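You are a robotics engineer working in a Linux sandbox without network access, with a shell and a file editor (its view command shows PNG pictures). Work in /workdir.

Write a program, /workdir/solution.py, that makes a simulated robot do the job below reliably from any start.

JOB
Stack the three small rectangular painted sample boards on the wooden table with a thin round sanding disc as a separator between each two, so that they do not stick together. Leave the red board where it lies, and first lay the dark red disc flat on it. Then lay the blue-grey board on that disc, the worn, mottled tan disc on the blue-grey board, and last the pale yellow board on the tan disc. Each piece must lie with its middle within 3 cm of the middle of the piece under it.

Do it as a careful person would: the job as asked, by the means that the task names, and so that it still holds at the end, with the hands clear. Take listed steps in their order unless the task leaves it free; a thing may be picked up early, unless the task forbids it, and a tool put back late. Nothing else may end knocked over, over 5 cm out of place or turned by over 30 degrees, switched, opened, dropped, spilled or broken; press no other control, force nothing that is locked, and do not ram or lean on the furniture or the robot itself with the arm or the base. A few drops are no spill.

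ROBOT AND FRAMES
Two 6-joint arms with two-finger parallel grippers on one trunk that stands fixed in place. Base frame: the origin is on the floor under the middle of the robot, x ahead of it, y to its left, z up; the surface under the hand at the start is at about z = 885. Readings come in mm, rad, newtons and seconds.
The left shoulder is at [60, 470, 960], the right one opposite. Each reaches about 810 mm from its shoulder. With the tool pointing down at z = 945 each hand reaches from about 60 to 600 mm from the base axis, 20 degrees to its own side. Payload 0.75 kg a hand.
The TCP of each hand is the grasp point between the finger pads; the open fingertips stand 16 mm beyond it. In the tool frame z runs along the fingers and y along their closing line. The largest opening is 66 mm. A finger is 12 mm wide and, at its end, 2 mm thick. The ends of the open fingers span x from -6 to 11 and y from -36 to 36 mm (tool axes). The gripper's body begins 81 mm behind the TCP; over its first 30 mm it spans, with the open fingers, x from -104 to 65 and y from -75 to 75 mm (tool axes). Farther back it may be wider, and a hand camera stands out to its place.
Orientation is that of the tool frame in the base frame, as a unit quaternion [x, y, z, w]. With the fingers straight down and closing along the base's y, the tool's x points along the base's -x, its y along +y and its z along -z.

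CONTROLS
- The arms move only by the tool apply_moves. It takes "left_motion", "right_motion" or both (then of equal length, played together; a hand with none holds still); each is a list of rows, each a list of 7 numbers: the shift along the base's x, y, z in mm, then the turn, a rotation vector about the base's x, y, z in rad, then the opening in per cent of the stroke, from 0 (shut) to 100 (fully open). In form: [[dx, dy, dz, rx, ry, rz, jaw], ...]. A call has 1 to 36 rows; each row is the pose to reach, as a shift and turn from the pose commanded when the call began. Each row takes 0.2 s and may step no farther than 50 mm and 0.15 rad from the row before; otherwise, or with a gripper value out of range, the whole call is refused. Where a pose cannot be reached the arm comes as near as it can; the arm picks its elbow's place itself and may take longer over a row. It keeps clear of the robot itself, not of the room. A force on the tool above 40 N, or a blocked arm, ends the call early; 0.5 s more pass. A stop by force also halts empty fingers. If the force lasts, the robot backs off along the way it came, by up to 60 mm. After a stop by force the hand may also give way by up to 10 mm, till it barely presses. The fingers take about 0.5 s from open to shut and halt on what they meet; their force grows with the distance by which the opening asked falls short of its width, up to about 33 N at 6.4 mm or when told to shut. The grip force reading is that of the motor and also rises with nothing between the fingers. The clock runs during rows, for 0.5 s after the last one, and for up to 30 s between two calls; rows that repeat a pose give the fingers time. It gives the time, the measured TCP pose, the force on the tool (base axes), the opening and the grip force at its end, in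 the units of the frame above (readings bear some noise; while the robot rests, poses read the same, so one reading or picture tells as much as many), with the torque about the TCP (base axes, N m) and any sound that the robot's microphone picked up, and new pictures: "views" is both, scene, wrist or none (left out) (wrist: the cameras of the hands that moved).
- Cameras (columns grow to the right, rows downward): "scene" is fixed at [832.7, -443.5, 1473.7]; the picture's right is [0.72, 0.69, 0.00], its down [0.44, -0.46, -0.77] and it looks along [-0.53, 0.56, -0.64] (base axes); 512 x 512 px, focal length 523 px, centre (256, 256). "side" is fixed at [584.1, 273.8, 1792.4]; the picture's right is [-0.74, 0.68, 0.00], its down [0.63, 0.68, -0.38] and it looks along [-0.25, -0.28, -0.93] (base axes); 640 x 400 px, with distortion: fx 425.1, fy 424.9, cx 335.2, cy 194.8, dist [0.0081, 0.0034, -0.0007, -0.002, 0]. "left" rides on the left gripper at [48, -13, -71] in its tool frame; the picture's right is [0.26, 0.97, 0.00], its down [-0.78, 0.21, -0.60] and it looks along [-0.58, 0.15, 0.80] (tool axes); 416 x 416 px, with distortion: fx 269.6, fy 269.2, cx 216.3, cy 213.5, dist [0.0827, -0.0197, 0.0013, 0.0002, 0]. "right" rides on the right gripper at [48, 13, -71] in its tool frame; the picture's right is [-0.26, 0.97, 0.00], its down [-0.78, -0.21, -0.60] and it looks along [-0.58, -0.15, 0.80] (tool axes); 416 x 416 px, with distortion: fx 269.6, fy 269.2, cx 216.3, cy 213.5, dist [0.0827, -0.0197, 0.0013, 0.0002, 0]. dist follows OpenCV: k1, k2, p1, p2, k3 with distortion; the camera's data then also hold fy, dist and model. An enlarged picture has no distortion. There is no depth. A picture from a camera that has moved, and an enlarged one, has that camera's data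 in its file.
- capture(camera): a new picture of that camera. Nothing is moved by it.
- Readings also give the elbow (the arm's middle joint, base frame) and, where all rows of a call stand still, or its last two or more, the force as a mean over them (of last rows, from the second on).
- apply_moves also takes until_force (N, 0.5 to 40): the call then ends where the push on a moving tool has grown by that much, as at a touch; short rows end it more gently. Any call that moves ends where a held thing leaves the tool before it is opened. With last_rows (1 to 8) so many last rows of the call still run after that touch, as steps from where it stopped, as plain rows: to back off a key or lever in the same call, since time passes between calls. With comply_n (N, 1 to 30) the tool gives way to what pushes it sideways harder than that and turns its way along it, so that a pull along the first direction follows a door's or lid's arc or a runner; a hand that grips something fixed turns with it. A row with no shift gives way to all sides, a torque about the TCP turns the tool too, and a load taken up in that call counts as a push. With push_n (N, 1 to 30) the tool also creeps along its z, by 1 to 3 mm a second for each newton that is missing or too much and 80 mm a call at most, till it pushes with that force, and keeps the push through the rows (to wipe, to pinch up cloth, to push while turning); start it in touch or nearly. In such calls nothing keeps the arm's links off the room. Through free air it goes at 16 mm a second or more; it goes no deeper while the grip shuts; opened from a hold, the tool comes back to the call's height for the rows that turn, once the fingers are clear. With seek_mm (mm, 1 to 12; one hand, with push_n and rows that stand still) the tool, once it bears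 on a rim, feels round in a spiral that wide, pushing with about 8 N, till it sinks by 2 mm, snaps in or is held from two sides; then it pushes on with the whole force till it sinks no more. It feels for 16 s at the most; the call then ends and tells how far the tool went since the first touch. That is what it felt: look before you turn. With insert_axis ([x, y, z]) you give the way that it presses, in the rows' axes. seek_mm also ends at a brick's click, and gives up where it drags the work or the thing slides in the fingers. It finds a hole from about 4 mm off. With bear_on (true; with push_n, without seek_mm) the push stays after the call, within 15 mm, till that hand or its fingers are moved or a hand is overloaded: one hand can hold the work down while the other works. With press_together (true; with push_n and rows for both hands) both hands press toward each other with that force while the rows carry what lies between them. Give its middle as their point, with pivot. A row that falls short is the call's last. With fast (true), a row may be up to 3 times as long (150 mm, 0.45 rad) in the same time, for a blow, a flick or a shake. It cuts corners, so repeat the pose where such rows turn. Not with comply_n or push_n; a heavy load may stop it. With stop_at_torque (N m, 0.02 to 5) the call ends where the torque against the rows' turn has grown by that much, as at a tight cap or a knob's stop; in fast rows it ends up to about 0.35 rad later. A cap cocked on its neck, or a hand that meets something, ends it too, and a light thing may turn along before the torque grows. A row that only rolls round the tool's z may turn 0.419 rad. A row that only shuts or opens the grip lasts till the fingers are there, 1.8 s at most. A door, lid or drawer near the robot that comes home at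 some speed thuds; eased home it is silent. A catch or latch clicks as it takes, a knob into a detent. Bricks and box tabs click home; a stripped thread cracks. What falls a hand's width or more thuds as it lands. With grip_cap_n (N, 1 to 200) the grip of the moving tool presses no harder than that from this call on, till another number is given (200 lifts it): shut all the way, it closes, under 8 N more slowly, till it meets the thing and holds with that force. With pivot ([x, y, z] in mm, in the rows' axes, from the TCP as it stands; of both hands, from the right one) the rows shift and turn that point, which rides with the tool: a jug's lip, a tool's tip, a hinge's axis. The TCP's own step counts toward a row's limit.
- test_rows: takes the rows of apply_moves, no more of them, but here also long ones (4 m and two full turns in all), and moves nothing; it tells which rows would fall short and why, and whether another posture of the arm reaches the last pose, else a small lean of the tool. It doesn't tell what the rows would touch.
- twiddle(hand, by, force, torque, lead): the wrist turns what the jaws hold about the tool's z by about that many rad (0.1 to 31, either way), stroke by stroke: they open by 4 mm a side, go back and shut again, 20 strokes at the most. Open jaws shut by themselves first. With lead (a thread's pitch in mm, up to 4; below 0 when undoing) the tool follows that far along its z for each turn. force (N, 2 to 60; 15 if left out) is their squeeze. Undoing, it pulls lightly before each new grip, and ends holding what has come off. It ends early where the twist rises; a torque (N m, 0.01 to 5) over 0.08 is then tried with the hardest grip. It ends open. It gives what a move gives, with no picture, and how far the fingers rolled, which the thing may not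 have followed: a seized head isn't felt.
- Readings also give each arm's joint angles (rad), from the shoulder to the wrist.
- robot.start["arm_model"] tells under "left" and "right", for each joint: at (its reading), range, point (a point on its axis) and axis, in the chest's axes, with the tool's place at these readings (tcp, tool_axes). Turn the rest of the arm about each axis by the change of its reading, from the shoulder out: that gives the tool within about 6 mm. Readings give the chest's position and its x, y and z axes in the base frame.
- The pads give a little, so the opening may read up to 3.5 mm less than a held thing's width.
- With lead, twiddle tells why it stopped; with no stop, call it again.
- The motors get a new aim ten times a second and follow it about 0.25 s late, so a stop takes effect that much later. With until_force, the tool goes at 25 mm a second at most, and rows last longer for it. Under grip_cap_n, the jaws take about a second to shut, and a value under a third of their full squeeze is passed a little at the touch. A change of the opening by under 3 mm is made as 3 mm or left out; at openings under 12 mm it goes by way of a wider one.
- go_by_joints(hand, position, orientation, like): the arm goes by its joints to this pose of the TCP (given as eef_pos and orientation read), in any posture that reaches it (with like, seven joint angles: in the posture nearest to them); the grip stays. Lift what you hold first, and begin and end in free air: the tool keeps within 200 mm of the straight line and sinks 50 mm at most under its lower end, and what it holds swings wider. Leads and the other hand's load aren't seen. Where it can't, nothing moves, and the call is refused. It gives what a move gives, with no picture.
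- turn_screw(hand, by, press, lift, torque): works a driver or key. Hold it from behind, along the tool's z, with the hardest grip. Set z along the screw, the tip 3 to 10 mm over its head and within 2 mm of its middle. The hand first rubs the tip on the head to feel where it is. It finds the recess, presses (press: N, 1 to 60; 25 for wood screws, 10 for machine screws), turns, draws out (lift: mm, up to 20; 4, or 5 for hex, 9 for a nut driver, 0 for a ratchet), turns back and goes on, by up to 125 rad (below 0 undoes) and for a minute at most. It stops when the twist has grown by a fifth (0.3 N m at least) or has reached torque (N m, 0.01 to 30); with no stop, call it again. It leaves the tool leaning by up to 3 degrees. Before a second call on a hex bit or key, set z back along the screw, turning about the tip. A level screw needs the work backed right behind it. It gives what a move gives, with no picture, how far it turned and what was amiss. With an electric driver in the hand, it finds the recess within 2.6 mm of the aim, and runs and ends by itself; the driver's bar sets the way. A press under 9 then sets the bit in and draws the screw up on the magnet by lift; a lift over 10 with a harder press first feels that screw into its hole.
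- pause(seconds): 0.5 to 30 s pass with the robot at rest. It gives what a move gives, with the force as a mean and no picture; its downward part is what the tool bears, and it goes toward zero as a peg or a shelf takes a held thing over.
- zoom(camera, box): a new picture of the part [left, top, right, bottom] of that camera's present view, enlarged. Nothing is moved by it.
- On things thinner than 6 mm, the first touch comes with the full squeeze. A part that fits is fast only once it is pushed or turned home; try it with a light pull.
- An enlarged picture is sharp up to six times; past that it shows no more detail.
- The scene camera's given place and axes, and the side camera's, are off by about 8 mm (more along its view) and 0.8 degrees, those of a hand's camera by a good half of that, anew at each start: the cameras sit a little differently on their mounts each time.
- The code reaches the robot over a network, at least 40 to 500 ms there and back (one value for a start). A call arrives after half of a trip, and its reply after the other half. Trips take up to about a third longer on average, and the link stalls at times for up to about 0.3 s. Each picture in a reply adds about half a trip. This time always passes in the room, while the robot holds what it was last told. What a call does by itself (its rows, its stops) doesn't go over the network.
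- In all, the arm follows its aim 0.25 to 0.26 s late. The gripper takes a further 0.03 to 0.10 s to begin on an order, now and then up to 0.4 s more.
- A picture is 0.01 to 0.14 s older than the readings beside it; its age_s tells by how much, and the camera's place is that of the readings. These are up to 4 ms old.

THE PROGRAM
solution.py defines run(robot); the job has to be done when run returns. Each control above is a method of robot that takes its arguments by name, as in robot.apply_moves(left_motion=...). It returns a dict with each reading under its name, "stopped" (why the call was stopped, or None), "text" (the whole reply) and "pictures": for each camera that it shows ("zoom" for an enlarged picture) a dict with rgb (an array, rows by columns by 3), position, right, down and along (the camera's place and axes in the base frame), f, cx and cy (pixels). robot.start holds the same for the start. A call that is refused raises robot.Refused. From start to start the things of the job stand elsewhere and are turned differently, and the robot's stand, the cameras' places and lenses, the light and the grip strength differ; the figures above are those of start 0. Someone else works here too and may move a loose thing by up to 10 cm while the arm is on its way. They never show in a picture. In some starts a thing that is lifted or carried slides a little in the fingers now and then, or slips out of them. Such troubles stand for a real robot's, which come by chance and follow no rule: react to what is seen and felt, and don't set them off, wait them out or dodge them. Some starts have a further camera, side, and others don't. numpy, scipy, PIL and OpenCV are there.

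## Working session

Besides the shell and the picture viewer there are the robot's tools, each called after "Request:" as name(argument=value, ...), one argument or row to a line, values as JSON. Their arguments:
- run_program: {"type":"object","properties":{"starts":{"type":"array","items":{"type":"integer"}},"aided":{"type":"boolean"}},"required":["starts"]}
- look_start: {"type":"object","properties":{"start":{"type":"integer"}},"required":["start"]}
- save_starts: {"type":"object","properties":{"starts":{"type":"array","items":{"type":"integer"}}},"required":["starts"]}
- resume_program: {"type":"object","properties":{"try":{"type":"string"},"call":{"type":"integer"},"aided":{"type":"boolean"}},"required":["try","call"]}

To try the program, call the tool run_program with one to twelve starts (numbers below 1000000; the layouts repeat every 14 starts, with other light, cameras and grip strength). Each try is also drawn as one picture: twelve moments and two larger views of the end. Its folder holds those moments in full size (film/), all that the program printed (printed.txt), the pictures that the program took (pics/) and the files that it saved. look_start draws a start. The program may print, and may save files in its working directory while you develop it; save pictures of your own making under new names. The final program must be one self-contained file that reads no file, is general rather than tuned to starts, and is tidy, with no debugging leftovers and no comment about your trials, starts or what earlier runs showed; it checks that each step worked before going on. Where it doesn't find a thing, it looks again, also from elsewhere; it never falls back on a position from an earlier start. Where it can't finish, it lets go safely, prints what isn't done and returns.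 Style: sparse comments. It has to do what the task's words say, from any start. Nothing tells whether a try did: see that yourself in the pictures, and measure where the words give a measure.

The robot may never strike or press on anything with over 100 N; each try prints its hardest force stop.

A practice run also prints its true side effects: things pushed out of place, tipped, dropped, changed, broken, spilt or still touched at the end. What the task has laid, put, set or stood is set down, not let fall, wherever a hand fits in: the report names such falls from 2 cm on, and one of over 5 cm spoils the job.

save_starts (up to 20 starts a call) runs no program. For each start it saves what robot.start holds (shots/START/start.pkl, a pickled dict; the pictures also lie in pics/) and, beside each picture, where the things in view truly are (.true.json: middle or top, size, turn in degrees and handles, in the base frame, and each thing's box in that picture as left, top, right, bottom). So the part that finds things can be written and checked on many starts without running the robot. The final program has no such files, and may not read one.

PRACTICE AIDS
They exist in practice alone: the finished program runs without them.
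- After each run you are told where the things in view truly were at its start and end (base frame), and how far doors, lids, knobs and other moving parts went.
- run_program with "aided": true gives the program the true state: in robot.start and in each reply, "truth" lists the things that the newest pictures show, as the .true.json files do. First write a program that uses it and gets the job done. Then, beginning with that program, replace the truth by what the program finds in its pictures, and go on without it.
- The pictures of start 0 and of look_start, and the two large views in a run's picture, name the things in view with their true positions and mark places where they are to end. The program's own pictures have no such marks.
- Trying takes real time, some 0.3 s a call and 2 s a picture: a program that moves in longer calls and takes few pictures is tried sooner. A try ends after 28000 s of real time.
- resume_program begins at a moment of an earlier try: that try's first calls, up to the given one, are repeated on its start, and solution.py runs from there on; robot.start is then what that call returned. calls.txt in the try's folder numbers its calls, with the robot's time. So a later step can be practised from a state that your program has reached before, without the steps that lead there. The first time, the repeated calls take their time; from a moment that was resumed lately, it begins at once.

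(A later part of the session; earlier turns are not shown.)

Request:
run_program(
  starts=[16,20,21,22,23,24,25,26,27,18,19,14],
  aided=true,
)

```text
start 16: the program ran to its end; ended at 234 s after 159 calls; force stops 0; side effects: none; picture: runs/012_start16/film.png
truly, at the start (base frame, mm): new sanding disc middle [392.0, 242.0, 886.0], turned -133.0 degrees; brick sample board middle [426.0, 36.0, 888.0], turned 105.0 degrees; slate sample board middle [572.0, 242.0, 888.0], turned 90.0 degrees; used sanding disc middle [390.0, -120.0, 886.0], turned 90.0 degrees; straw sample board middle [528.0, -91.0, 888.0], turned 90.0 degrees
truly, at the end (base frame, mm): new sanding disc middle [423.0, 35.0, 892.0], turned -135.0 degrees; brick sample board middle [426.0, 36.0, 888.0], turned 105.0 degrees; slate sample board middle [423.0, 35.0, 896.0], turned 91.0 degrees; used sanding disc middle [425.0, 33.0, 900.0], turned 90.0 degrees; straw sample board middle [421.0, 36.0, 904.0], turned 89.0 degrees
0.51 0.66
[110 161s] target slate=[424.4  35.7 896. ] err[1.4 0.7 0. ] y91 t0
[112 163s] held [ 2.6  2.9 -2.7] [-0.   0.6  0. ] (0.90) 0.90 28.10 used=[419.5  39.1 941.4] tilt 29 err[ 1.5  1.1 -0.6] y90 t29
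[114 165s] down 0.00 [-0.4 -1.7 -0.3]
[115 167s] opened depth 32.85
[115 167s] lower by [12.5  3.6 -6. ]
[116 168s] low [1.  0.8 2.3]
[117 172s] back [-47.6   2.5   1. ]
[120 177s]    find tan disc 0.89 0.74
[120 177s]    find pale yellow board 0.94 1.00
[121 177s]    find tan disc 0.90 0.91
[121 177s] laid [-2.1  0.9  2. ] used=[422.3  36.6 900. ] err[ 2.3  0.6 -0. ] y88 t0
[125 186s]    find pale yellow board 0.80 0.80
[125 186s] hover [-2.2  2.1 20.5] route ([ 271.6 -180.   891. ]) straw=[530.1 -92.8 888. ] err[ 2.1 -1.8 -0. ] y90 t0
[127 188s] press 5.40 [2.9 2.3 6.9]
[128 189s] press 3.00 [5.7 6.1 8.4]
[129 190s] press 2.50 [10.3 10.9 14.2]
[130 192s] drag [ 488.7 -105.1  908.3] strain [ -4.3   0.1 -12.3] [15.3 14.1  4. ]
[131 193s] drag [ 442.7 -123.6  908.4] strain [ -4.9   0.4 -13.5] [12.6 13.5  3.8]
[132 195s] drag [ 397.  -141.   908.3] strain [ -5.9  -0.2 -14.8] [11.5 12.6  5.3]
[133 196s] drag [ 350.  -157.2  908.4] strain [ -6.2  -1.  -15.8] [10.6 11.7  7.4]
[134 198s] drag [ 302.  -171.7  908.5] strain [ -8.6  -2.8 -15.6] [11.  10.3  8.5]
[135 198s]    find pale yellow board 0.75 0.83
[135 198s] dragged [ 297.3 -178.1  891. ] straw=[ 306.9 -172.7  888. ] err[0.9 0.3 0. ] y89 t0
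[136 200s] drag [ 272.7 -170.9  908.6] strain [ -8.9  -0.8 -14.9] [11.5 10.1  8.9]
[139 204s]    find pale yellow board 0.93 1.00
[139 204s] at edge 25.13 straw=[ 276.8 -172.   888. ] err[ 0.8 -0.   0. ] y89 t0
[140 204s] wrist [  0.3 -10.   -4.1] [ 1.3  1.5 -5.2] (0.86 0.88)
[143 210s] lifted
[144 212s] shut 5.00 27.80 (0.00 22.00) depth 32.11
[146 214s] held [1.4 0.9 1.5] [-0.3 -0.5 -0.5] (0.91) 5.00 27.80 straw=[ 319.7 -170.8  937.8] tilt 28 err[0.7 1.2 1.8] y88 t29
[148 217s]    find tan disc 0.49 0.62
[148 217s] target used=[422.2  36.7 900. ] err[2.2 0.7 0. ] y88 t0
[150 219s] held [ 8.4  1.4 -8.2] [0.4 0.7 0.9] (0.93) 5.00 27.70 straw=[424.1  38.  938.7] tilt 29 err[ 1.1 -0.  -0.3] y90 t30
[152 221s] down 0.00 [-0.7 -0.5 -0.3]
[153 223s] opened depth 31.54
[153 223s] lower by [13.4  1.3 -5.5]
[154 225s] low [ 1.4 -0.6  4.1]
[155 228s] back [-45.3   1.2   0.3]
[158 234s]    find pale yellow board 0.93 0.90
[159 234s]    find pale yellow board 0.93 1.00
[159 234s] laid [0.8 0.7 6. ] straw=[423.   37.4 904. ] err[2.  1.4 0. ] y89 t0
All five pieces are stacked.

start 20: the program ran to its end; ended at 274 s after 167 calls; force stops 0; side effects: none; picture: runs/012_start20/film.png
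truly, at the start (base frame, mm): new sanding disc middle [445.0, 236.0, 886.0], turned -121.0 degrees; brick sample board middle [484.0, 69.0, 888.0], turned 103.0 degrees; slate sample board middle [603.0, 208.0, 888.0], turned 90.0 degrees; used sanding disc middle [440.0, -120.0, 886.0], turned 90.0 degrees; straw sample board middle [595.0, -184.0, 888.0], turned 90.0 degrees
truly, at the end (base frame, mm): new sanding disc middle [483.0, 68.0, 892.0], turned -119.0 degrees; brick sample board middle [484.0, 69.0, 888.0], turned 103.0 degrees; slate sample board middle [482.0, 70.0, 896.0], turned 90.0 degrees; used sanding disc middle [479.0, 69.0, 900.0], turned 90.0 degrees; straw sample board middle [488.0, 67.0, 904.0], turned 90.0 degrees
 slate=[484.   73.4 896. ] err[ 2.   3.4 -0. ] y90 t0
[115 185s] held [-0.5  7.  -5.6] [-0.2  2.   0.2] (0.93) 0.70 32.90 used=[476.7  79.5 935.8] tilt 30 err[ 0.7  3.5 -0.2] y91 t30
[117 188s] down 0.00 [ 0.1 -1.1 -2.4]
[118 190s] opened depth 31.50
[118 190s] lower by [11.2  2.3 -1.5]
[119 192s] low [-0.9  0.8  4.2]
[120 195s] back [-45.8   2.2   4.2]
[123 202s]    find tan disc 0.96 0.83
[123 202s]    find pale yellow board 0.93 0.98
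[124 202s]    find tan disc 0.97 0.97
[124 202s] laid [-0.8 -0.6  2. ] used=[483.2  72.8 900. ] err[ 2.2  3.8 -0. ] y90 t0
[129 212s]    find pale yellow board 0.87 0.84
[129 212s] hover [ 0.8 -2.3 22. ] route ([ 324.3 -195.   891. ]) straw=[ 599.  -182.4  888. ] err[ 4.   1.6 -0. ] y90 t0
[131 215s] press 4.40 [6.7 5.  6.4]
[132 216s] press 3.60 [14.7 10.3 12.8]
[133 217s] press 3.50 [14.4 10.4 14.9]
[134 219s] drag [ 554.1 -182.7  910. ] strain [ -0.1  -1.5 -13. ] [17.7 11.4  4.4]
[135 220s] drag [ 501.4 -184.1  909.9] strain [ -0.5  -1.7 -13.1] [14.5 10.2  3.8]
[136 222s] drag [ 451.3 -184.6  909.7] strain [ -2.2  -3.1 -14.5] [13.1  9.6  5.7]
[137 224s] drag [ 403.7 -187.4  909.5] strain [ -4.4  -2.3 -15.1] [12.9 10.2  7.4]
[138 226s] drag [ 354.7 -191.5  909.4] strain [ -4.3  -3.1 -15. ] [11.7  9.8  6. ]
[139 226s]    find pale yellow board 0.79 0.85
[139 226s] dragged [ 345.6 -192.3  891. ] straw=[ 366.9 -192.9  888. ] err[ 3.9  1.1 -0. ] y88 t0
[140 228s] drag [ 316.  -187.6  909.3] strain [ -6.9  -3.9 -15.5] [10.3  8.4  8.8]
[143 233s]    find pale yellow board 0.92 1.00
[143 233s] at edge 28.43 straw=[ 332.7 -189.4  888. ] err[3.7 0.6 0. ] y88 t0
[144 233s] wrist [  7.8 -18.9  -4.5] [-0.1  1.7 -4.5] (0.92 0.91)
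[148 241s] lifted
[149 243s] shut 5.00 33.00 (0.00 23.80) depth 28.33
[151 245s] held [ 2.4 -0.8 -1.3] [-0.3  0.7 -0.5] (0.93) 5.00 32.70 straw=[ 377.9 -189.4  936.9] tilt 29 err[ 2.9  1.6 -0.1] y87 t29
[153 250s]    find tan disc 0.61 0.65
[153 250s] target used=[483.   72.7 900. ] err[ 2.   3.7 -0. ] y90 t0
[155 252s] held [ 0.5  8.4 -5.6] [0.7 1.5 1.9] (0.94) 5.00 33.20 straw=[477.2  79.1 939.1] tilt 30 err[1.2 4.1 0.1] y91 t30
[160 258s] down 0.00 [-0.3  0.6 -1. ]
[161 261s] opened depth 25.60
[161 261s] lower by [ 12.6  -2.  -12.8]
[162 262s] low [ 0.6 -2.3  2.2]
[163 266s] back [-40.8   2.6   3.6]
[166 272s]    find pale yellow board 0.94 0.75
[167 272s]    find pale yellow board 0.94 1.00
[167 272s] laid [ 7.3 -1.9  6. ] straw=[490.3  70.8 904. ] err[ 2.3  3.8 -0. ] y90 t0
All five pieces are stacked.

start 21: the program ran to its end; ended at 252 s after 165 calls; force stops 0; side effects: none; picture: runs/012_start21/film.png
truly, at the start (base frame, mm): new sanding disc middle [382.0, 261.0, 886.0], turned -171.0 degrees; brick sample board middle [439.0, 50.0, 888.0], turned -75.0 degrees; slate sample board middle [562.0, 259.0, 888.0], turned 90.0 degrees; used sanding disc middle [390.0, -120.0, 886.0], turned 90.0 degrees; straw sample board middle [521.0, -71.0, 888.0], turned 90.0 degrees
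truly, at the end (base frame, mm): new sanding disc middle [430.0, 49.0, 892.0], turned -171.0 degrees; brick sample board middle [439.0, 50.0, 888.0], turned -75.0 degrees; slate sample board middle [428.0, 49.0, 896.0], turned 91.0 degrees; used sanding disc middle [426.0, 49.0, 900.0], turned 88.0 degrees; straw sample board middle [414.0, 50.0, 904.0], turned 90.0 degrees
.6  0. ] y91 t0
[116 174s] held [-1.6 -0.7  2. ] [ 0.  -0.6  0. ] (0.94) 1.00 30.90 used=[419.6  48.3 945.8] tilt 28 err[-0.4 -1.7 -0.2] y88 t27
[118 177s] down 0.00 [-0.2 -0.8 -0.8]
[119 179s] opened depth 31.18
[119 179s] lower by [13.1 -0.7 -7.1]
[120 180s] low [-0.   1.7  0.7]
[121 183s] back [-44.8  -0.1   2.9]
[124 190s]    find tan disc 0.85 0.98
[124 190s]    find pale yellow board 0.87 1.00
[125 190s]    find tan disc 0.87 1.00
[125 190s] laid [-3.7  0.   2. ] used=[425.   48.4 900. ] err[ 1.  -0.6  0. ] y88 t0
[130 199s]    find pale yellow board 0.81 0.81
[130 199s] hover [ 0.6  0.4 19.7] route ([ 271.9 -165.   891. ]) straw=[523.1 -72.1 888. ] err[ 2.1 -1.1 -0. ] y90 t0
[132 202s] press 3.80 [6.4 6.2 5.2]
[133 202s] press 0.30 [-2.4 -1.9  2.9]
[134 203s] press -1.40 [6.2 7.2 8.8]
[135 204s] press -1.30 [ 4.   4.3 10.4]
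[136 206s] drag [483.7 -88.7 904.3] strain [ -3.    0.4 -12.1] [15.6 15.6  3.1]
[137 208s] drag [ 439.3 -108.3  904.3] strain [ -4.6   0.3 -13.8] [13.  14.1  4. ]
[138 209s] drag [ 395.3 -126.2  904.3] strain [ -5.6  -0.9 -15.2] [12.3 12.3  5.6]
[139 211s] drag [ 351.1 -143.3  904.5] strain [ -6.9  -1.6 -16.1] [10.6 12.6  8.3]
[140 213s] drag [ 303.  -161.2  904.4] strain [ -7.   -1.2 -15.2] [10.4 12.   8.7]
[141 213s]    find pale yellow board 0.70 0.80
[141 213s] dragged [ 296.1 -164.8  891. ] straw=[ 296.7 -162.7  888. ] err[ 1.7 -1.7 -0. ] y90 t0
[142 215s] drag [ 283.6 -160.3  904.6] strain [ -8.4  -0.9 -14.7] [10.4 10.4  7.3]
[145 219s]    find pale yellow board 0.86 1.00
[145 219s] at edge 24.24 straw=[ 276.1 -162.9  888. ] err[ 1.1 -1.9  0. ] y90 t0
[146 219s] wrist [-5.1  4.4  1.6] [ 3.6 -0.6  0.6] (0.82 0.97)
[149 226s] lifted
[150 228s] shut 4.80 31.20 (0.00 24.30) depth 33.00
[152 230s] held [ 1.2 -1.3 -0.4] [-0.   0.7 -0.3] (0.92) 4.80 31.00 straw=[ 318.7 -162.4  935.5] tilt 29 err[ 0.7 -2.4 -0.5] y91 t29
[154 233s]    find tan disc 0.57 0.76
[154 233s] target used=[425.1  48.5 900. ] err[ 1.1 -0.5  0. ] y88 t0
[156 236s] held [-0.8 -0.3  2.8] [-0.1 -1.1 -0.4] (0.94) 4.80 31.10 straw=[418.3  49.1 948.8] tilt 27 err[ 0.3 -0.9  0.8] y89 t27
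[158 238s] down 0.00 [ 0.3 -0.6  0.5]
[159 240s] opened depth 31.79
[159 240s] lower by [11.2 -0.6 -7.9]
[160 242s] low [-1.4  0.8  3.4]
[161 245s] back [-45.3  -0.2   0.9]
[164 251s]    find pale yellow board 0.86 1.00
[165 251s]    find pale yellow board 0.87 1.00
[165 251s] laid [-10.5   0.1   6. ] straw=[414.7  48.6 904. ] err[ 0.7 -1.4  0. ] y90 t0
All five pieces are stacked.

start 22: the program ran to its end; ended at 261 s after 163 calls; force stops 0; side effects: none; picture: runs/012_start22/film.png
truly, at the start (base frame, mm): new sanding disc middle [412.0, 225.0, 886.0], turned 83.0 degrees; brick sample board middle [447.0, 43.0, 888.0], turned -11.0 degrees; slate sample board middle [574.0, 234.0, 888.0], turned 90.0 degrees; used sanding disc middle [390.0, -120.0, 886.0], turned 90.0 degrees; straw sample board middle [543.0, -92.0, 888.0], turned 90.0 degrees
truly, at the end (base frame, mm): new sanding disc middle [450.0, 43.0, 892.0], turned 80.0 degrees; brick sample board middle [447.0, 43.0, 888.0], turned -11.0 degrees; slate sample board middle [450.0, 42.0, 896.0], turned 93.0 degrees; used sanding disc middle [445.0, 42.0, 900.0], turned 90.0 degrees; straw sample board middle [444.0, 43.0, 904.0], turned 90.0 degrees
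-5.1 -0. ] y93 t0
[114 179s] held [-3.4 -6.6  3.3] [ 0.2 -0.7 -0.2] (0.93) 0.70 32.90 used=[437.4  30.4 946.8] tilt 28 err[-3.6 -6.6 -1.2] y88 t28
[116 182s] down 0.00 [ 0.7  0.3 -0.5]
[117 184s] opened depth 31.67
[117 184s] lower by [11.  -3.4 -7.5]
[118 186s] low [-1.8  0.7  0.1]
[119 188s] back [-45.4   0.9   2.9]
[122 195s]    find tan disc 0.87 0.94
[122 195s]    find pale yellow board 0.88 0.99
[123 195s]    find tan disc 0.89 0.99
[123 195s] laid [-4.6  0.5  2. ] used=[443.7  37.3 900. ] err[-1.3 -5.7 -0. ] y89 t0
[128 205s]    find pale yellow board 0.86 0.70
[128 205s] hover [ 1.6  1.4 25.2] route ([ 269.9 -180.   891. ]) straw=[541.  -98.6 888. ] err[-2.  -6.6 -0. ] y90 t0
[130 208s] press 2.00 [1.2 2.  6.2]
[131 209s] press -1.30 [5.2 4.8 6.4]
[132 210s] press -2.20 [4.4 4.2 9.1]
[133 211s] press -2.80 [12.3 12.9 14. ]
[134 212s] drag [ 498.4 -110.4  902.9] strain [  0.   -1.5 -12.2] [17.3 16.3  3.3]
[135 214s] drag [ 447.9 -125.9  903. ] strain [ -1.9  -2.  -13.8] [13.9 13.9  3.5]
[136 216s] drag [ 398.4 -141.7  902.6] strain [ -2.6  -2.  -15. ] [11.3 12.4  5.3]
[137 218s] drag [ 350.6 -156.4  901.9] strain [ -4.2  -3.7 -15.5] [10.4 13.3  7.4]
[138 219s] drag [ 302.5 -173.   901.6] strain [ -5.2  -4.5 -15.7] [10.4 12.   8.8]
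[139 219s]    find pale yellow board 0.71 0.54
[139 219s] dragged [ 292.3 -176.6  891. ] straw=[ 297.9 -170.5  888. ] err[-1.1 -3.5 -0. ] y93 t0
[140 222s] drag [ 277.4 -169.8  900.9] strain [ -6.   -3.2 -14.4] [11.2 10.8  8.6]
[143 227s]    find pale yellow board 0.89 0.54
[143 227s] at edge 22.07 straw=[ 271.9 -167.6  888. ] err[-1.1 -3.6 -0. ] y92 t0
[144 227s] wrist [-5.7 13.  12.2] [-0.6 -3.   4.8] (0.64 1.00)
[147 233s] lifted
[148 235s] shut 4.80 33.50 (0.00 24.60) depth 33.00
[150 237s] held [-0.5 -2.9 -5. ] [ 0.4 -0.5  0.8] (0.92) 4.80 33.10 straw=[ 311.8 -170.7  931.7] tilt 28 err[-4.2 -6.7 -3.3] y93 t28
[152 241s]    find tan disc 0.58 0.74
[152 241s] target used=[443.4  37.2 900. ] err[-1.6 -5.8 -0. ] y89 t0
[154 243s] held [-3.1 -6.6  4.4] [-0.7 -1.5 -2. ] (0.93) 4.80 32.90 straw=[433.7  29.6 951. ] tilt 27 err[-3.3 -7.4 -1. ] y89 t27
[156 246s] down 0.00 [-0.7 -0.7 -1. ]
[157 248s] opened depth 31.13
[157 248s] lower by [12.9 -1.7 -7.6]
[158 250s] low [-0.6  0.4  2.8]
[159 253s] back [-43.9   0.6   2.7]
[162 260s]    find pale yellow board 0.90 0.97
[163 260s]    find pale yellow board 0.90 0.88
[163 260s] laid [-1.6  0.2  6. ] straw=[441.8  37.4 904. ] err[-2.2 -5.6 -0. ] y90 t0
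All five pieces are stacked.

start 23: the program ran to its end; ended at 293 s after 181 calls; force stops 0; side effects: none; picture: runs/012_start23/film.png
truly, at the start (base frame, mm): new sanding disc middle [446.0, 183.0, 886.0], turned -27.0 degrees; brick sample board middle [485.0, 34.0, 888.0], turned -104.0 degrees; slate sample board middle [630.0, 149.0, 888.0], turned 90.0 degrees; used sanding disc middle [440.0, -170.0, 886.0], turned 90.0 degrees; straw sample board middle [574.0, -194.0, 888.0], turned 90.0 degrees
truly, at the end (base frame, mm): new sanding disc middle [481.0, 32.0, 892.0], turned -27.0 degrees; brick sample board middle [485.0, 34.0, 888.0], turned -104.0 degrees; slate sample board middle [478.0, 34.0, 896.0], turned 90.0 degrees; used sanding disc middle [476.0, 34.0, 900.0], turned 89.0 degrees; straw sample board middle [474.0, 34.0, 904.0], turned 89.0 degrees
-1.6] [ 0.3 -0.1 -0.2] (0.92) 1.00 24.10 used=[470.9  31.6 943.1] tilt 27 err[-0.1 -2.4  0.1] y89 t27
[131 212s] down 0.00 [ 0.2 -0.2 -0. ]
[132 214s] opened depth 28.16
[132 214s] lower by [12.1 -0.5 -9.3]
[133 215s] low [-0.8  0.2  2.7]
[134 218s] back [-42.8   1.6   0.7]
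[137 225s]    find tan disc 0.93 0.64
[137 225s]    find pale yellow board 0.89 1.00
[138 225s]    find tan disc 0.96 0.88
[138 225s] laid [-2.2 -0.4  2. ] used=[476.7  30.7 900. ] err[ 0.7 -3.3  0. ] y89 t0
[143 235s]    find pale yellow board 0.73 0.86
[143 235s] hover [-0.4 -0.6 19.8] route ([ 318.3 -195.   891. ]) straw=[ 576.1 -197.9  888. ] err[ 2.1 -3.9  0. ] y90 t0
[145 238s] press 6.50 [3.  2.9 6. ]
[146 239s] press 2.70 [2.1 1.8 6.6]
[147 240s] press -0.20 [6.7 4.6 8.8]
[148 241s] press -0.90 [ 8.7  5.  10.7]
[149 242s] press -1.10 [ 9.6  6.8 14.5]
[150 243s] drag [ 536.5 -194.4  905. ] strain [ -0.9  -0.5 -12.6] [15.2  9.1  2.4]
[151 245s] drag [ 488.5 -193.3  904.8] strain [ -2.   -0.6 -13.9] [14.3  9.1  3.9]
[152 247s] drag [ 441.8 -192.3  904.7] strain [ -3.   -0.7 -15.5] [13.4  8.5  6.2]
[153 248s] drag [ 395.8 -191.7  904.6] strain [ -3.7  -0.7 -15.9] [10.2  8.1  6.8]
[154 250s] drag [ 350.6 -190.5  904.6] strain [ -5.2  -2.1 -16.1] [10.5  7.5  7.8]
[155 250s]    find pale yellow board 0.79 0.79
[155 250s] dragged [ 340.5 -193.   891. ] straw=[ 364.6 -191.2  888. ] err[ 0.6 -4.2  0. ] y91 t0
[156 252s] drag [ 307.6 -188.2  904.6] strain [ -6.3  -2.3 -15.7] [10.9  6.7  9.9]
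[159 257s]    find pale yellow board 0.91 0.79
[159 257s] at edge 26.22 straw=[ 324.5 -188.8  888. ] err[-0.5 -4.8  0. ] y91 t0
[160 257s] wrist [-5.1  0.3  2.3] [-2.9 -0.7  2.5] (0.89 0.84)
[163 264s] lifted
[164 266s] shut 4.90 23.40 (0.00 18.30) depth 30.89
[166 268s] held [ 5.6 -0.9 -0.3] [-0.2  1.1 -1.1] (0.78) 4.90 23.80 straw=[ 370.6 -188.4  936.4] tilt 30 err[ 0.6 -4.4  1.4] y90 t29
[168 272s]    find tan disc 0.68 0.69
[168 272s] target used=[477.4  30.3 900. ] err[ 1.4 -3.7  0. ] y89 t0
[170 274s] held [-0.7 -0.   0.3] [-0.3 -0.7 -0.3] (0.94) 4.90 24.10 straw=[472.2  29.9 947.4] tilt 27 err[ 1.2 -3.1  1.4] y88 t27
[174 279s] down 0.00 [-0.7 -0.1 -1.8]
[175 281s] opened depth 25.94
[175 281s] lower by [ 12.4  -0.5 -12. ]
[176 283s] low [-0.5  0.5  4.2]
[177 286s] back [-41.2   1.3   2.3]
[180 292s]    find pale yellow board 0.89 0.70
[181 292s]    find pale yellow board 0.91 0.97
[181 292s] laid [-2.1  0.3  6. ] straw=[475.3  30.6 904. ] err[ 1.3 -3.4 -0. ] y89 t0
All five pieces are stacked.

start 24: the program ran to its end; ended at 295 s after 166 calls; force stops 0; side effects: none; picture: runs/012_start24/film.png
truly, at the start (base frame, mm): new sanding disc middle [380.0, 327.0, 886.0], turned -104.0 degrees; brick sample board middle [415.0, 81.0, 888.0], turned -160.0 degrees; slate sample board middle [533.0, 290.0, 888.0], turned 90.0 degrees; used sanding disc middle [390.0, -70.0, 886.0], turned 90.0 degrees; straw sample board middle [540.0, -115.0, 888.0], turned 90.0 degrees
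truly, at the end (base frame, mm): new sanding disc middle [413.0, 78.0, 892.0], turned -104.0 degrees; brick sample board middle [415.0, 81.0, 888.0], turned -160.0 degrees; slate sample board middle [410.0, 78.0, 896.0], turned 90.0 degrees; used sanding disc middle [410.0, 80.0, 900.0], turned 86.0 degrees; straw sample board middle [413.0, 80.0, 904.0], turned 87.0 degrees
0. ] y90 t0
[115 201s] held [-0.9  0.   2.8] [ 0.3 -0.4 -0.3] (0.93) 0.90 29.70 used=[402.5  76.  948.6] tilt 28 err[ 0.5 -3.  -0.4] y88 t27
[117 204s] down 0.00 [ 0.6 -0.8  1.5]
[118 207s] opened depth 27.90
[118 207s] lower by [ 12.2   2.  -11.3]
[119 208s] low [ 0.5 -0.   1.9]
[120 212s] back [-41.6   2.1   3.2]
[123 218s]    find tan disc 0.96 0.89
[123 218s]    find pale yellow board 0.93 0.99
[124 218s]    find tan disc 0.97 0.79
[124 218s] laid [-1.6  2.1  2. ] used=[410.6  77.7 900. ] err[ 1.6 -3.3  0. ] y86 t0
[129 230s]    find pale yellow board 0.85 0.88
[129 230s] hover [ 1.  -1.  23.1] route ([ 269.8 -180.   891. ]) straw=[ 542.7 -118.8  888. ] err[ 2.7 -3.8  0. ] y90 t0
[131 233s] press 1.40 [3.5 4.2 6.5]
[132 234s] press -2.00 [0.9 0.8 5.9]
[133 235s] press -2.40 [10.3  9.6 12. ]
[134 236s] press -2.80 [11.5 11.4 15.2]
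[135 238s] drag [ 499.4 -129.6  903.3] strain [ -0.9  -1.4 -12.6] [15.9 13.   3.5]
[136 240s] drag [ 449.5 -141.6  903.4] strain [ -3.   -1.2 -13.7] [13.2 12.   5. ]
[137 242s] drag [ 399.6 -152.4  903.3] strain [ -3.   -2.5 -14.5] [12.6 12.8  5.3]
[138 244s] drag [ 353.6 -162.2  903.3] strain [ -7.   -4.5 -15.4] [12.  11.   8.8]
[139 246s] drag [ 301.7 -176.4  903.4] strain [ -5.1  -3.9 -14.6] [8.5 9.1 8.7]
[140 246s]    find pale yellow board 0.75 0.88
[140 246s] dragged [ 292.1 -177.1  891. ] straw=[ 307.6 -170.5  888. ] err[ 0.6 -5.5  0. ] y91 t0
[141 248s] drag [ 269.1 -172.7  903.4] strain [ -8.2  -3.7 -13.7] [ 9.9  9.1 10.5]
[144 254s]    find pale yellow board 0.92 0.94
[144 254s] at edge 31.43 straw=[ 281.2 -167.2  888. ] err[ 0.2 -5.2  0. ] y91 t0
[145 254s] wrist [-5.6  0.6  1.8] [-2.3  0.5  3.7] (0.98 0.93)
[149 262s] lifted
[150 266s] shut 4.80 30.20 (0.00 23.60) depth 24.98
[152 268s] held [ 3.6  0.4 -0.4] [ 0.2  0.2 -0.6] (0.95) 4.80 29.70 straw=[ 324.2 -166.4  936.2] tilt 29 err[ 0.2 -5.4  0.2] y90 t28
[154 272s]    find tan disc 0.72 0.54
[154 272s] target used=[411.3  78.2 900. ] err[ 2.3 -2.8  0. ] y86 t0
[156 275s] held [0.2 0.5 4. ] [-0.  -1.  -0.8] (0.94) 4.80 30.30 straw=[406.7  78.8 950. ] tilt 27 err[ 0.7 -3.2 -0. ] y88 t27
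[159 279s] down 0.00 [-0.5 -3.1 -3.3]
[160 282s] opened depth 21.62
[160 282s] lower by [ 11.    4.2 -11.6]
[161 284s] low [-1.   1.4  4.5]
[162 286s] back [-35.2   0.9   0.5]
[165 293s]    find pale yellow board 0.91 0.89
[166 293s]    find pale yellow board 0.92 0.99
[166 293s] laid [ 3.7 -0.8  6. ] straw=[415.   77.4 904. ] err[ 2.  -2.6 -0. ] y87 t0
All five pieces are stacked.

start 25: the program ran to its end; ended at 289 s after 163 calls; force stops 0; side effects: none; picture: runs/012_start25/film.png
truly, at the start (base frame, mm): new sanding disc middle [390.0, 111.0, 886.0], turned 76.0 degrees; brick sample board middle [431.0, -59.0, 888.0], turned 40.0 degrees; slate sample board middle [553.0, 130.0, 888.0], turned 90.0 degrees; used sanding disc middle [390.0, -220.0, 886.0], turned 90.0 degrees; straw sample board middle [576.0, -250.0, 888.0], turned 90.0 degrees
truly, at the end (base frame, mm): new sanding disc middle [432.0, -60.0, 892.0], turned 76.0 degrees; brick sample board middle [431.0, -59.0, 888.0], turned 40.0 degrees; slate sample board middle [432.0, -57.0, 896.0], turned 91.0 degrees; used sanding disc middle [429.0, -57.0, 900.0], turned 91.0 degrees; straw sample board middle [427.0, -55.0, 904.0], turned 91.0 degrees
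-2.7 -1. ] y90 t27
[115 202s] down 0.00 [-0.6  0.5 -1.2]
[116 205s] opened depth 31.93
[116 205s] lower by [13.9 -1.6 -6.4]
[117 207s] low [-0.   0.3  3.3]
[118 210s] back [-45.5   0.7  -1.4]
[121 216s]    find tan disc 0.96 0.79
[121 216s]    find pale yellow board 0.94 0.99
[122 216s]    find tan disc 0.97 0.96
[122 216s] laid [-0.2  2.   2. ] used=[429.7 -56.9 900. ] err[-1.3 -1.9  0. ] y90 t0
[126 226s]    find pale yellow board 0.86 0.61
[126 226s] hover [-0.6  0.8 25.8] route ([ 270.5 -195.   891. ]) straw=[ 576.8 -251.7  888. ] err[ 0.8 -1.7 -0. ] y90 t0
[128 229s] press 5.40 [2.1 0.7 6.2]
[129 230s] press 1.20 [2.8 1.5 6.5]
[130 232s] press -2.60 [ 2.2 -0.1  5.2]
[131 233s] press -4.40 [3.1 0.7 7.9]
[132 234s] press -4.80 [ 7.5  2.2 12. ]
[133 236s] drag [ 537.4 -237.6  901.2] strain [ -3.1   2.1 -12.5] [16.2  7.1  3.4]
[134 238s] drag [ 491.5 -229.2  901. ] strain [ -4.8   1.8 -13.5] [14.4  6.3  5.8]
[135 239s] drag [ 445.6 -220.9  901.2] strain [ -5.2   2.3 -14.4] [12.5  8.1  6.1]
[136 241s] drag [ 400.1 -211.5  901.5] strain [ -6.4   1.7 -15. ] [12.5  6.5  5.5]
[137 243s] drag [ 354.4 -200.4  901.7] strain [ -7.9   0.6 -15.6] [11.9  7.2  7. ]
[138 245s] drag [ 304.1 -188.5  902.1] strain [ -8.3  -0.3 -15.8] [10.7  7.3 11. ]
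[139 245s]    find pale yellow board 0.84 0.62
[139 245s] dragged [ 295.8 -194.1  891. ] straw=[ 326.5 -195.2  888. ] err[ 0.5 -0.2 -0. ] y92 t0
[140 248s] drag [ 253.2 -187.8  902.3] strain [ -8.1  -0.7 -13.7] [ 9.   9.  10.8]
[143 253s]    find pale yellow board 0.93 0.74
[143 253s] at edge 31.10 straw=[ 281.6 -194.4  888. ] err[ 0.6 -0.4 -0. ] y92 t0
[144 253s] wrist [-12.   13.9  -1.2] [-0.1 -0.   4.7] (0.90 0.97)
[147 260s] lifted
[148 263s] shut 4.90 32.90 (0.00 25.20) depth 25.37
[150 265s] held [ 0.4 -2.8 -0.6] [ 0.6  0.3 -1.5] (0.94) 4.90 32.70 straw=[ 322.5 -195.6  934.8] tilt 29 err[-3.5 -2.6 -2.2] y91 t28
[152 268s]    find tan disc 0.74 0.75
[152 268s] target used=[429.9 -57.  900. ] err[-1.1 -2.   0. ] y90 t0
[154 271s] held [0.7 0.6 5.7] [-0.2 -1.1 -0.5] (0.92) 4.90 33.00 straw=[423.4 -57.6 952.8] tilt 27 err[-2.6 -2.6 -0.2] y89 t27
[156 274s] down 0.00 [ 0.5 -0.2  0.4]
[157 277s] opened depth 24.86
[157 277s] lower by [ 10.7  -2.7 -13.2]
[158 278s] low [-0.1  0.6  1.8]
[159 281s] back [-38.7   0.1  -0.9]
[162 287s]    find pale yellow board 0.94 0.88
[163 287s]    find pale yellow board 0.95 0.84
[163 287s] laid [-3.9  0.4  6. ] straw=[426.  -56.5 904. ] err[-1.  -1.5  0. ] y91 t0
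All five pieces are stacked.

start 26: the program ran to its end; ended at 298 s after 200 calls; force stops 0; side effects: none; picture: runs/012_start26/film.png
truly, at the start (base frame, mm): new sanding disc middle [406.0, 240.0, 886.0], turned 97.0 degrees; brick sample board middle [429.0, 38.0, 888.0], turned -81.0 degrees; slate sample board middle [554.0, 212.0, 888.0], turned 90.0 degrees; used sanding disc middle [390.0, -120.0, 886.0], turned 90.0 degrees; straw sample board middle [574.0, -146.0, 888.0], turned 90.0 degrees
truly, at the end (base frame, mm): new sanding disc middle [426.0, 39.0, 892.0], turned 98.0 degrees; brick sample board middle [429.0, 38.0, 888.0], turned -81.0 degrees; slate sample board middle [424.0, 39.0, 896.0], turned 89.0 degrees; used sanding disc middle [422.0, 40.0, 900.0], turned 86.0 degrees; straw sample board middle [420.0, 38.0, 904.0], turned 89.0 degrees
173.7  907.2] strain [ -7.5  -2.7 -14.6] [11.3 10.6  8.7]
[158 235s]    find pale yellow board 0.55 0.60
[158 235s] dragged [ 296.2 -177.7  891. ] straw=[ 311.5 -174.9  888. ] err[-18.5   4.1  -0. ] y90 t0
[159 237s] drag [ 268.2 -172.5  906.9] strain [ -8.2  -1.2 -13.6] [ 9.9 11.2  8.5]
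[162 242s]    find pale yellow board 0.78 0.99
[162 242s] at edge 53.55 straw=[ 305.2 -173.8  888. ] err[ 1.2  3.2 -0. ] y90 t0
While at the pale yellow board: the pale yellow board does not overhang enough.
[164 245s]    find pale yellow board 0.92 1.00
[164 245s]    find tan disc 0.95 0.97
[164 245s] review new=[425.8  45.1 892. ] err[-0.2  6.1 -0. ] y98 t0 slate=[424.3  44.9 896. ] err[ 0.3  5.9 -0. ] y89 t0 used=[422.   46.2 900. ] err[-0.   6.2  0. ] y86 t0 straw=[ 305.  -173.9  888. ] err[1.  3.1 0. ] y90 t0 brick=[429.1  43.9 888. ] err[ 0.1  5.9 -0. ] y-81 t0
[168 251s]    find pale yellow board 0.84 0.90
[168 251s] hover [-0.2 -0.6 23.1] route ([ 271.7 -180.   891. ]) straw=[ 305.3 -173.8  888. ] err[ 1.3  3.2 -0. ] y90 t0
[170 253s] press 5.00 [1.  1.8 7.6]
[171 254s] press 1.90 [0.5 1.6 8.2]
[172 255s] press 1.80 [ 0.6  0.9 13.5]
[173 256s] press 1.60 [-0.9  2.  21.2]
[174 258s] drag [ 302.1 -174.5  907.1] strain [ -5.   -1.9 -12. ] [ 9.8 12.6  9.9]
[175 258s]    find pale yellow board 0.77 0.89
[175 258s] dragged [ 293.9 -179.4  891. ] straw=[ 302.5 -175.2  888. ] err[1.5 3.8 0. ] y89 t0
[176 259s] drag [ 274.2 -174.8  907.2] strain [ -6.    0.3 -10.7] [10.7 10.1  7.7]
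[179 264s]    find pale yellow board 0.93 0.92
[179 264s] at edge 28.94 straw=[ 280.6 -175.4  888. ] err[1.6 3.6 0. ] y89 t0
[180 264s] wrist [ 4.2 -3.6  0.8] [ 3.  -0.2 -2.7] (0.86 0.93)
[183 270s] lifted
[184 273s] shut 5.00 21.10 (0.00 16.50) depth 27.82
[186 274s] held [ 6.  -3.3  3.2] [ 0.2 -0.2 -1.2] (0.94) 5.00 20.40 straw=[ 327.5 -177.2  937.9] tilt 28 err[6.5 1.8 4.9] y89 t29
[188 278s]    find tan disc 0.57 0.70
[188 278s] target used=[421.9  46.4 900. ] err[-0.1  6.4  0. ] y86 t0
[191 281s] held [-7.1  3.8 -6. ] [-0.6  1.2  0.8] (0.94) 5.00 20.90 straw=[407.9  51.9 938.8] tilt 29 err[-0.1  5.9  0.8] y89 t29
[193 284s] down 0.00 [ 0.6 -1.2 -1. ]
[194 286s] opened depth 24.02
[194 286s] lower by [ 11.8  -1.7 -13.6]
[195 288s] low [-0.1  0.7  1.3]
[196 290s] back [-37.4  -0.2   0.8]
[199 296s]    find pale yellow board 0.92 0.78
[200 296s]    find pale yellow board 0.93 1.00
[200 296s] laid [-1.5 -2.2  6. ] straw=[420.3  44.2 904. ] err[ 0.3  6.2 -0. ] y89 t0
All five pieces are stacked.

start 27: the program ran to its end; ended at 427 s after 258 calls; force stops 0; side effects: none; picture: runs/012_start27/film.png
truly, at the start (base frame, mm): new sanding disc middle [369.0, 310.0, 886.0], turned 15.0 degrees; brick sample board middle [420.0, 105.0, 888.0], turned -102.0 degrees; slate sample board middle [526.0, 343.0, 888.0], turned 90.0 degrees; used sanding disc middle [390.0, -20.0, 886.0], turned 90.0 degrees; straw sample board middle [530.0, -7.0, 888.0], turned 90.0 degrees
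truly, at the end (base frame, mm): new sanding disc middle [419.0, 105.0, 892.0], turned 20.0 degrees; brick sample board middle [420.0, 105.0, 888.0], turned -102.0 degrees; slate sample board middle [418.0, 103.0, 896.0], turned 90.0 degrees; used sanding disc middle [296.0, -62.0, 886.0], turned 90.0 degrees; straw sample board middle [530.0, -7.0, 888.0], turned 90.0 degrees
0. ] y-102 t0
[227 376s]    find tan disc 0.75 0.81
[227 376s] hover [-2.1  0.5 23.4] route ([271.5 -75.  887. ]) used=[315.8 -60.7 886. ] err[ 2.8 -1.7 -0. ] y90 t0
[229 380s] press 4.60 [1.8 3.8 6.1]
[230 381s] press 0.80 [1.9 4.5 6.6]
[231 382s] press -2.00 [0.9 4.2 8.4]
[232 383s] press -2.20 [ 1.1  3.7 11.9]
[233 385s] drag [300.2 -70.  899.3] strain [ -5.1  -2.1 -12. ] [ 9.4 17.7  5.8]
[234 385s]    find tan disc 0.75 0.79
[234 385s] dragged [294.1 -74.5 887. ] used=[313.  -62.5 886. ] err[ 3.  -1.5  0. ] y90 t0
[235 388s] drag [262.6 -70.2 899.3] strain [ -7.4   0.2 -12.6] [ 9.4 14.7  5.1]
[238 393s]    find tan disc 0.77 0.98
[238 393s] at edge 54.69 used=[304.7 -62.6 886. ] err[ 2.7 -1.6  0. ] y90 t0
While at the tan disc: the tan disc does not overhang enough.
[240 397s]    find tan disc 0.80 0.93
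[240 397s]    find pale yellow board 0.86 1.00
[240 397s]    find blue-grey board 0.92 0.88
[240 397s] review new=[421.7 105.5 892. ] err[ 2.7  0.5 -0. ] y20 t0 slate=[419.2 103.4 896. ] err[1.2 0.4 0. ] y90 t0 used=[304.4 -62.  886. ] err[ 2.4 -1.   0. ] y90 t0 straw=[533.3  -7.1 888. ] err[ 3.3 -0.1 -0. ] y90 t0 brick=[421.5 105.4 888. ] err[ 1.5  0.4 -0. ] y-102 t0
[244 406s]    find tan disc 0.77 0.82
[244 406s] hover [-2.   1.4 23. ] route ([271.5 -75.  887. ]) used=[304.8 -62.7 886. ] err[ 2.8 -1.7  0. ] y90 t0
[246 409s] press 6.00 [1.4 3.3 7.2]
[247 410s] press 1.60 [1.2 3.8 6.1]
[248 411s] press -2.20 [1.8 4.7 8.4]
[249 412s] press -2.50 [ 1.9  5.6 11.9]
[250 413s] press -2.50 [ 1.6  6.5 17. ]
[251 415s] drag [300.  -69.1 899.2] strain [ -4.6  -2.8 -12.2] [ 9.1 17.7  6.5]
[252 415s]    find tan disc 0.74 0.78
[252 415s] dragged [294.  -74.3 887. ] used=[304.1 -63.6 886. ] err[ 3.1 -1.6  0. ] y90 t0
[253 417s] drag [272.7 -69.4 899.1] strain [ -8.7   0.3 -12.1] [10.1 14.4  5.6]
[256 422s]    find tan disc 0.83 0.99
[256 422s] at edge 48.14 used=[298.2 -63.6 886. ] err[ 2.2 -1.6  0. ] y90 t0
While at the tan disc: the tan disc does not overhang enough.
[258 426s]    find tan disc 0.80 0.92
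[258 426s]    find pale yellow board 0.86 1.00
[258 426s]    find blue-grey board 0.92 0.88
[258 426s] review new=[421.7 105.5 892. ] err[ 2.7  0.5 -0. ] y20 t0 slate=[419.3 103.5 896. ] err[1.3 0.5 0. ] y90 t0 used=[297.8 -63.  886. ] err[ 1.8 -1.   0. ] y90 t0 straw=[533.3  -7.1 888. ] err[ 3.3 -0.1 -0. ] y90 t0 brick=[421.6 105.4 888. ] err[ 1.6  0.4 -0. ] y-102 t0
Stopped: the tan disc could not be laid in 7 tries. Not stacked: tan disc, pale yellow board.

start 18: the program ran to its end; ended at 264 s after 162 calls; force stops 0; side effects: none; picture: runs/012_start18/film.png
truly, at the start (base frame, mm): new sanding disc middle [390.0, 220.0, 886.0], turned 90.0 degrees; brick sample board middle [413.0, 47.0, 888.0], turned 16.0 degrees; slate sample board middle [535.0, 195.0, 888.0], turned 90.0 degrees; used sanding disc middle [390.0, -120.0, 886.0], turned 90.0 degrees; straw sample board middle [562.0, -178.0, 888.0], turned 90.0 degrees
truly, at the end (base frame, mm): new sanding disc middle [415.0, 48.0, 892.0], turned 90.0 degrees; brick sample board middle [413.0, 47.0, 888.0], turned 16.0 degrees; slate sample board middle [417.0, 52.0, 896.0], turned 88.0 degrees; used sanding disc middle [412.0, 50.0, 900.0], turned 92.0 degrees; straw sample board middle [411.0, 49.0, 904.0], turned 89.0 degrees
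 -0. ] y88 t0
[113 181s] held [-1.4  0.4 -0.4] [ 0.2 -0.3 -0.2] (0.93) 1.00 26.90 used=[403.7  56.1 944.3] tilt 28 err[-3.3  3.1 -0.7] y90 t29
[115 183s] down 0.00 [ 0.7 -0.5 -0.2]
[116 186s] opened depth 34.89
[116 186s] lower by [11.8  0.1 -8.6]
[117 188s] low [-1.3 -0.1 -1.8]
[118 191s] back [-49.3   1.3   2.2]
[121 197s]    find tan disc 0.97 0.92
[121 197s]    find pale yellow board 0.93 1.00
[122 197s]    find tan disc 0.97 0.72
[122 197s] laid [-5.4 -0.7  2. ] used=[408.6  53.4 900. ] err[-2.4  2.4 -0. ] y90 t0
[126 206s]    find pale yellow board 0.82 0.55
[126 206s] hover [-0.4  1.2 24.6] route ([ 269.2 -195.   891. ]) straw=[ 560.  -176.9  888. ] err[-2.   1.1  0. ] y90 t0
[128 209s] press 5.40 [3.9 1.5 6.9]
[129 210s] press 2.60 [3.  2.8 6.4]
[130 211s] press 0.20 [3.9 2.7 7.3]
[131 212s] press -0.20 [ 4.3  4.3 11.5]
[132 214s] drag [ 513.9 -174.9  905.5] strain [ -3.6   1.2 -12.2] [16.2 11.1  4.3]
[133 216s] drag [ 461.1 -179.7  905.3] strain [ -4.5   1.2 -13.1] [13.3 10.4  4. ]
[134 217s] drag [ 407.3 -182.7  905. ] strain [ -4.   -0.1 -14.4] [13.4  8.7  5.2]
[135 219s] drag [ 355.1 -185.9  904.6] strain [ -6.1   0.2 -15.1] [11.7  9.6  6.5]
[136 221s] drag [ 301.9 -185.7  904.4] strain [ -8.3  -2.8 -15.5] [11.5  9.1 10.4]
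[137 221s]    find pale yellow board 0.75 0.80
[137 221s] dragged [ 294.4 -192.3  891. ] straw=[ 297.  -192.6  888. ] err[-2.   0.4  0. ] y91 t0
[138 223s] drag [ 279.5 -184.4  904.3] strain [ -8.4  -1.3 -14. ] [12.   9.4  8.8]
[141 228s]    find pale yellow board 0.93 0.80
[141 228s] at edge 24.98 straw=[ 274.2 -191.7  888. ] err[-1.8  0.3  0. ] y90 t0
[142 228s] wrist [-2.1  2.3  1.9] [-0.8 -0.5  1.8] (0.86 1.00)
[146 235s] lifted
[147 238s] shut 5.00 27.00 (0.00 19.00) depth 32.29
[149 239s] held [ 3.2 -0.4  2.5] [ 0.2 -0.4  0.5] (0.94) 5.00 27.40 straw=[ 318.8 -192.1  939. ] tilt 28 err[-2.2  0.9  3. ] y91 t29
[151 244s]    find tan disc 0.62 0.66
[151 244s] target used=[408.4  53.5 900. ] err[-2.6  2.5 -0. ] y90 t0
[153 246s] held [-3.6  1.3 -4.7] [-1.1 -0.8  0.1] (0.93) 4.80 26.80 straw=[399.   54.5 941.6] tilt 27 err[-4.   3.5 -2.4] y90 t29
[155 248s] down 0.00 [ 0.3 -0.4  3. ]
[156 252s] opened depth 30.56
[156 252s] lower by [ 11.4   0.  -14.3]
[157 253s] low [ 0.1 -0.9 -2.5]
[158 256s] back [-44.    1.2   0.8]
[161 263s]    find pale yellow board 0.94 0.97
[162 263s]    find pale yellow board 0.95 0.79
[162 263s] laid [ 0.9 -2.7  6. ] straw=[409.3  50.8 904. ] err[-1.7  1.8 -0. ] y89 t0
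All five pieces are stacked.

start 19: the program ran to its end; ended at 328 s after 172 calls; force stops 3, the hardest at 40 N; side effects: none; picture: runs/012_start19/film.png
truly, at the start (base frame, mm): new sanding disc middle [459.0, 181.0, 886.0], turned 176.0 degrees; brick sample board middle [488.0, 37.0, 888.0], turned 75.0 degrees; slate sample board middle [619.0, 180.0, 888.0], turned 90.0 degrees; used sanding disc middle [440.0, -120.0, 886.0], turned 90.0 degrees; straw sample board middle [568.0, -150.0, 888.0], turned 90.0 degrees
truly, at the end (base frame, mm): new sanding disc middle [486.0, 37.0, 892.0], turned 175.0 degrees; brick sample board middle [488.0, 37.0, 888.0], turned 75.0 degrees; slate sample board middle [482.0, 38.0, 896.0], turned 88.0 degrees; used sanding disc middle [483.0, 33.0, 900.0], turned 93.0 degrees; straw sample board middle [482.0, 35.0, 904.0], turned 89.0 degrees
 slate=[482.   36.3 896. ] err[ 0.  -1.7 -0. ] y88 t0
[122 238s] held [0.6 5.6 0.3] [-0.5  0.1  0.5] (0.94) 0.90 33.30 used=[475.8  41.2 943.1] tilt 28 err[-1.2 -1.8 -1.9] y90 t29
[125 243s] down 0.00 [ 1.2 -1.3 -2.3]
[126 245s] opened depth 33.02
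[126 245s] lower by [11.6  1.2 -4.9]
[127 246s] low [-0.4  0.9  0.9]
[128 250s] back [-47.7   0.9   3.1]
[131 256s]    find tan disc 0.96 1.00
[131 256s]    find pale yellow board 0.92 1.00
[132 256s]    find tan disc 0.97 0.78
[132 256s] laid [-0.5 -2.   2. ] used=[481.6  34.3 900. ] err[ 0.6 -1.7 -0. ] y91 t0
[137 268s]    find pale yellow board 0.80 0.68
[137 268s] hover [-0.2 -0.8 22.9] route ([ 326.4 -180.   891. ]) straw=[ 569.9 -151.5  888. ] err[ 1.9 -1.5  0. ] y90 t0
[139 271s] press 3.80 [2.9 2.5 6. ]
[140 272s] press 1.90 [4.  3.7 8.4]
[141 273s] press 1.50 [ 8.6  7.8 12.1]
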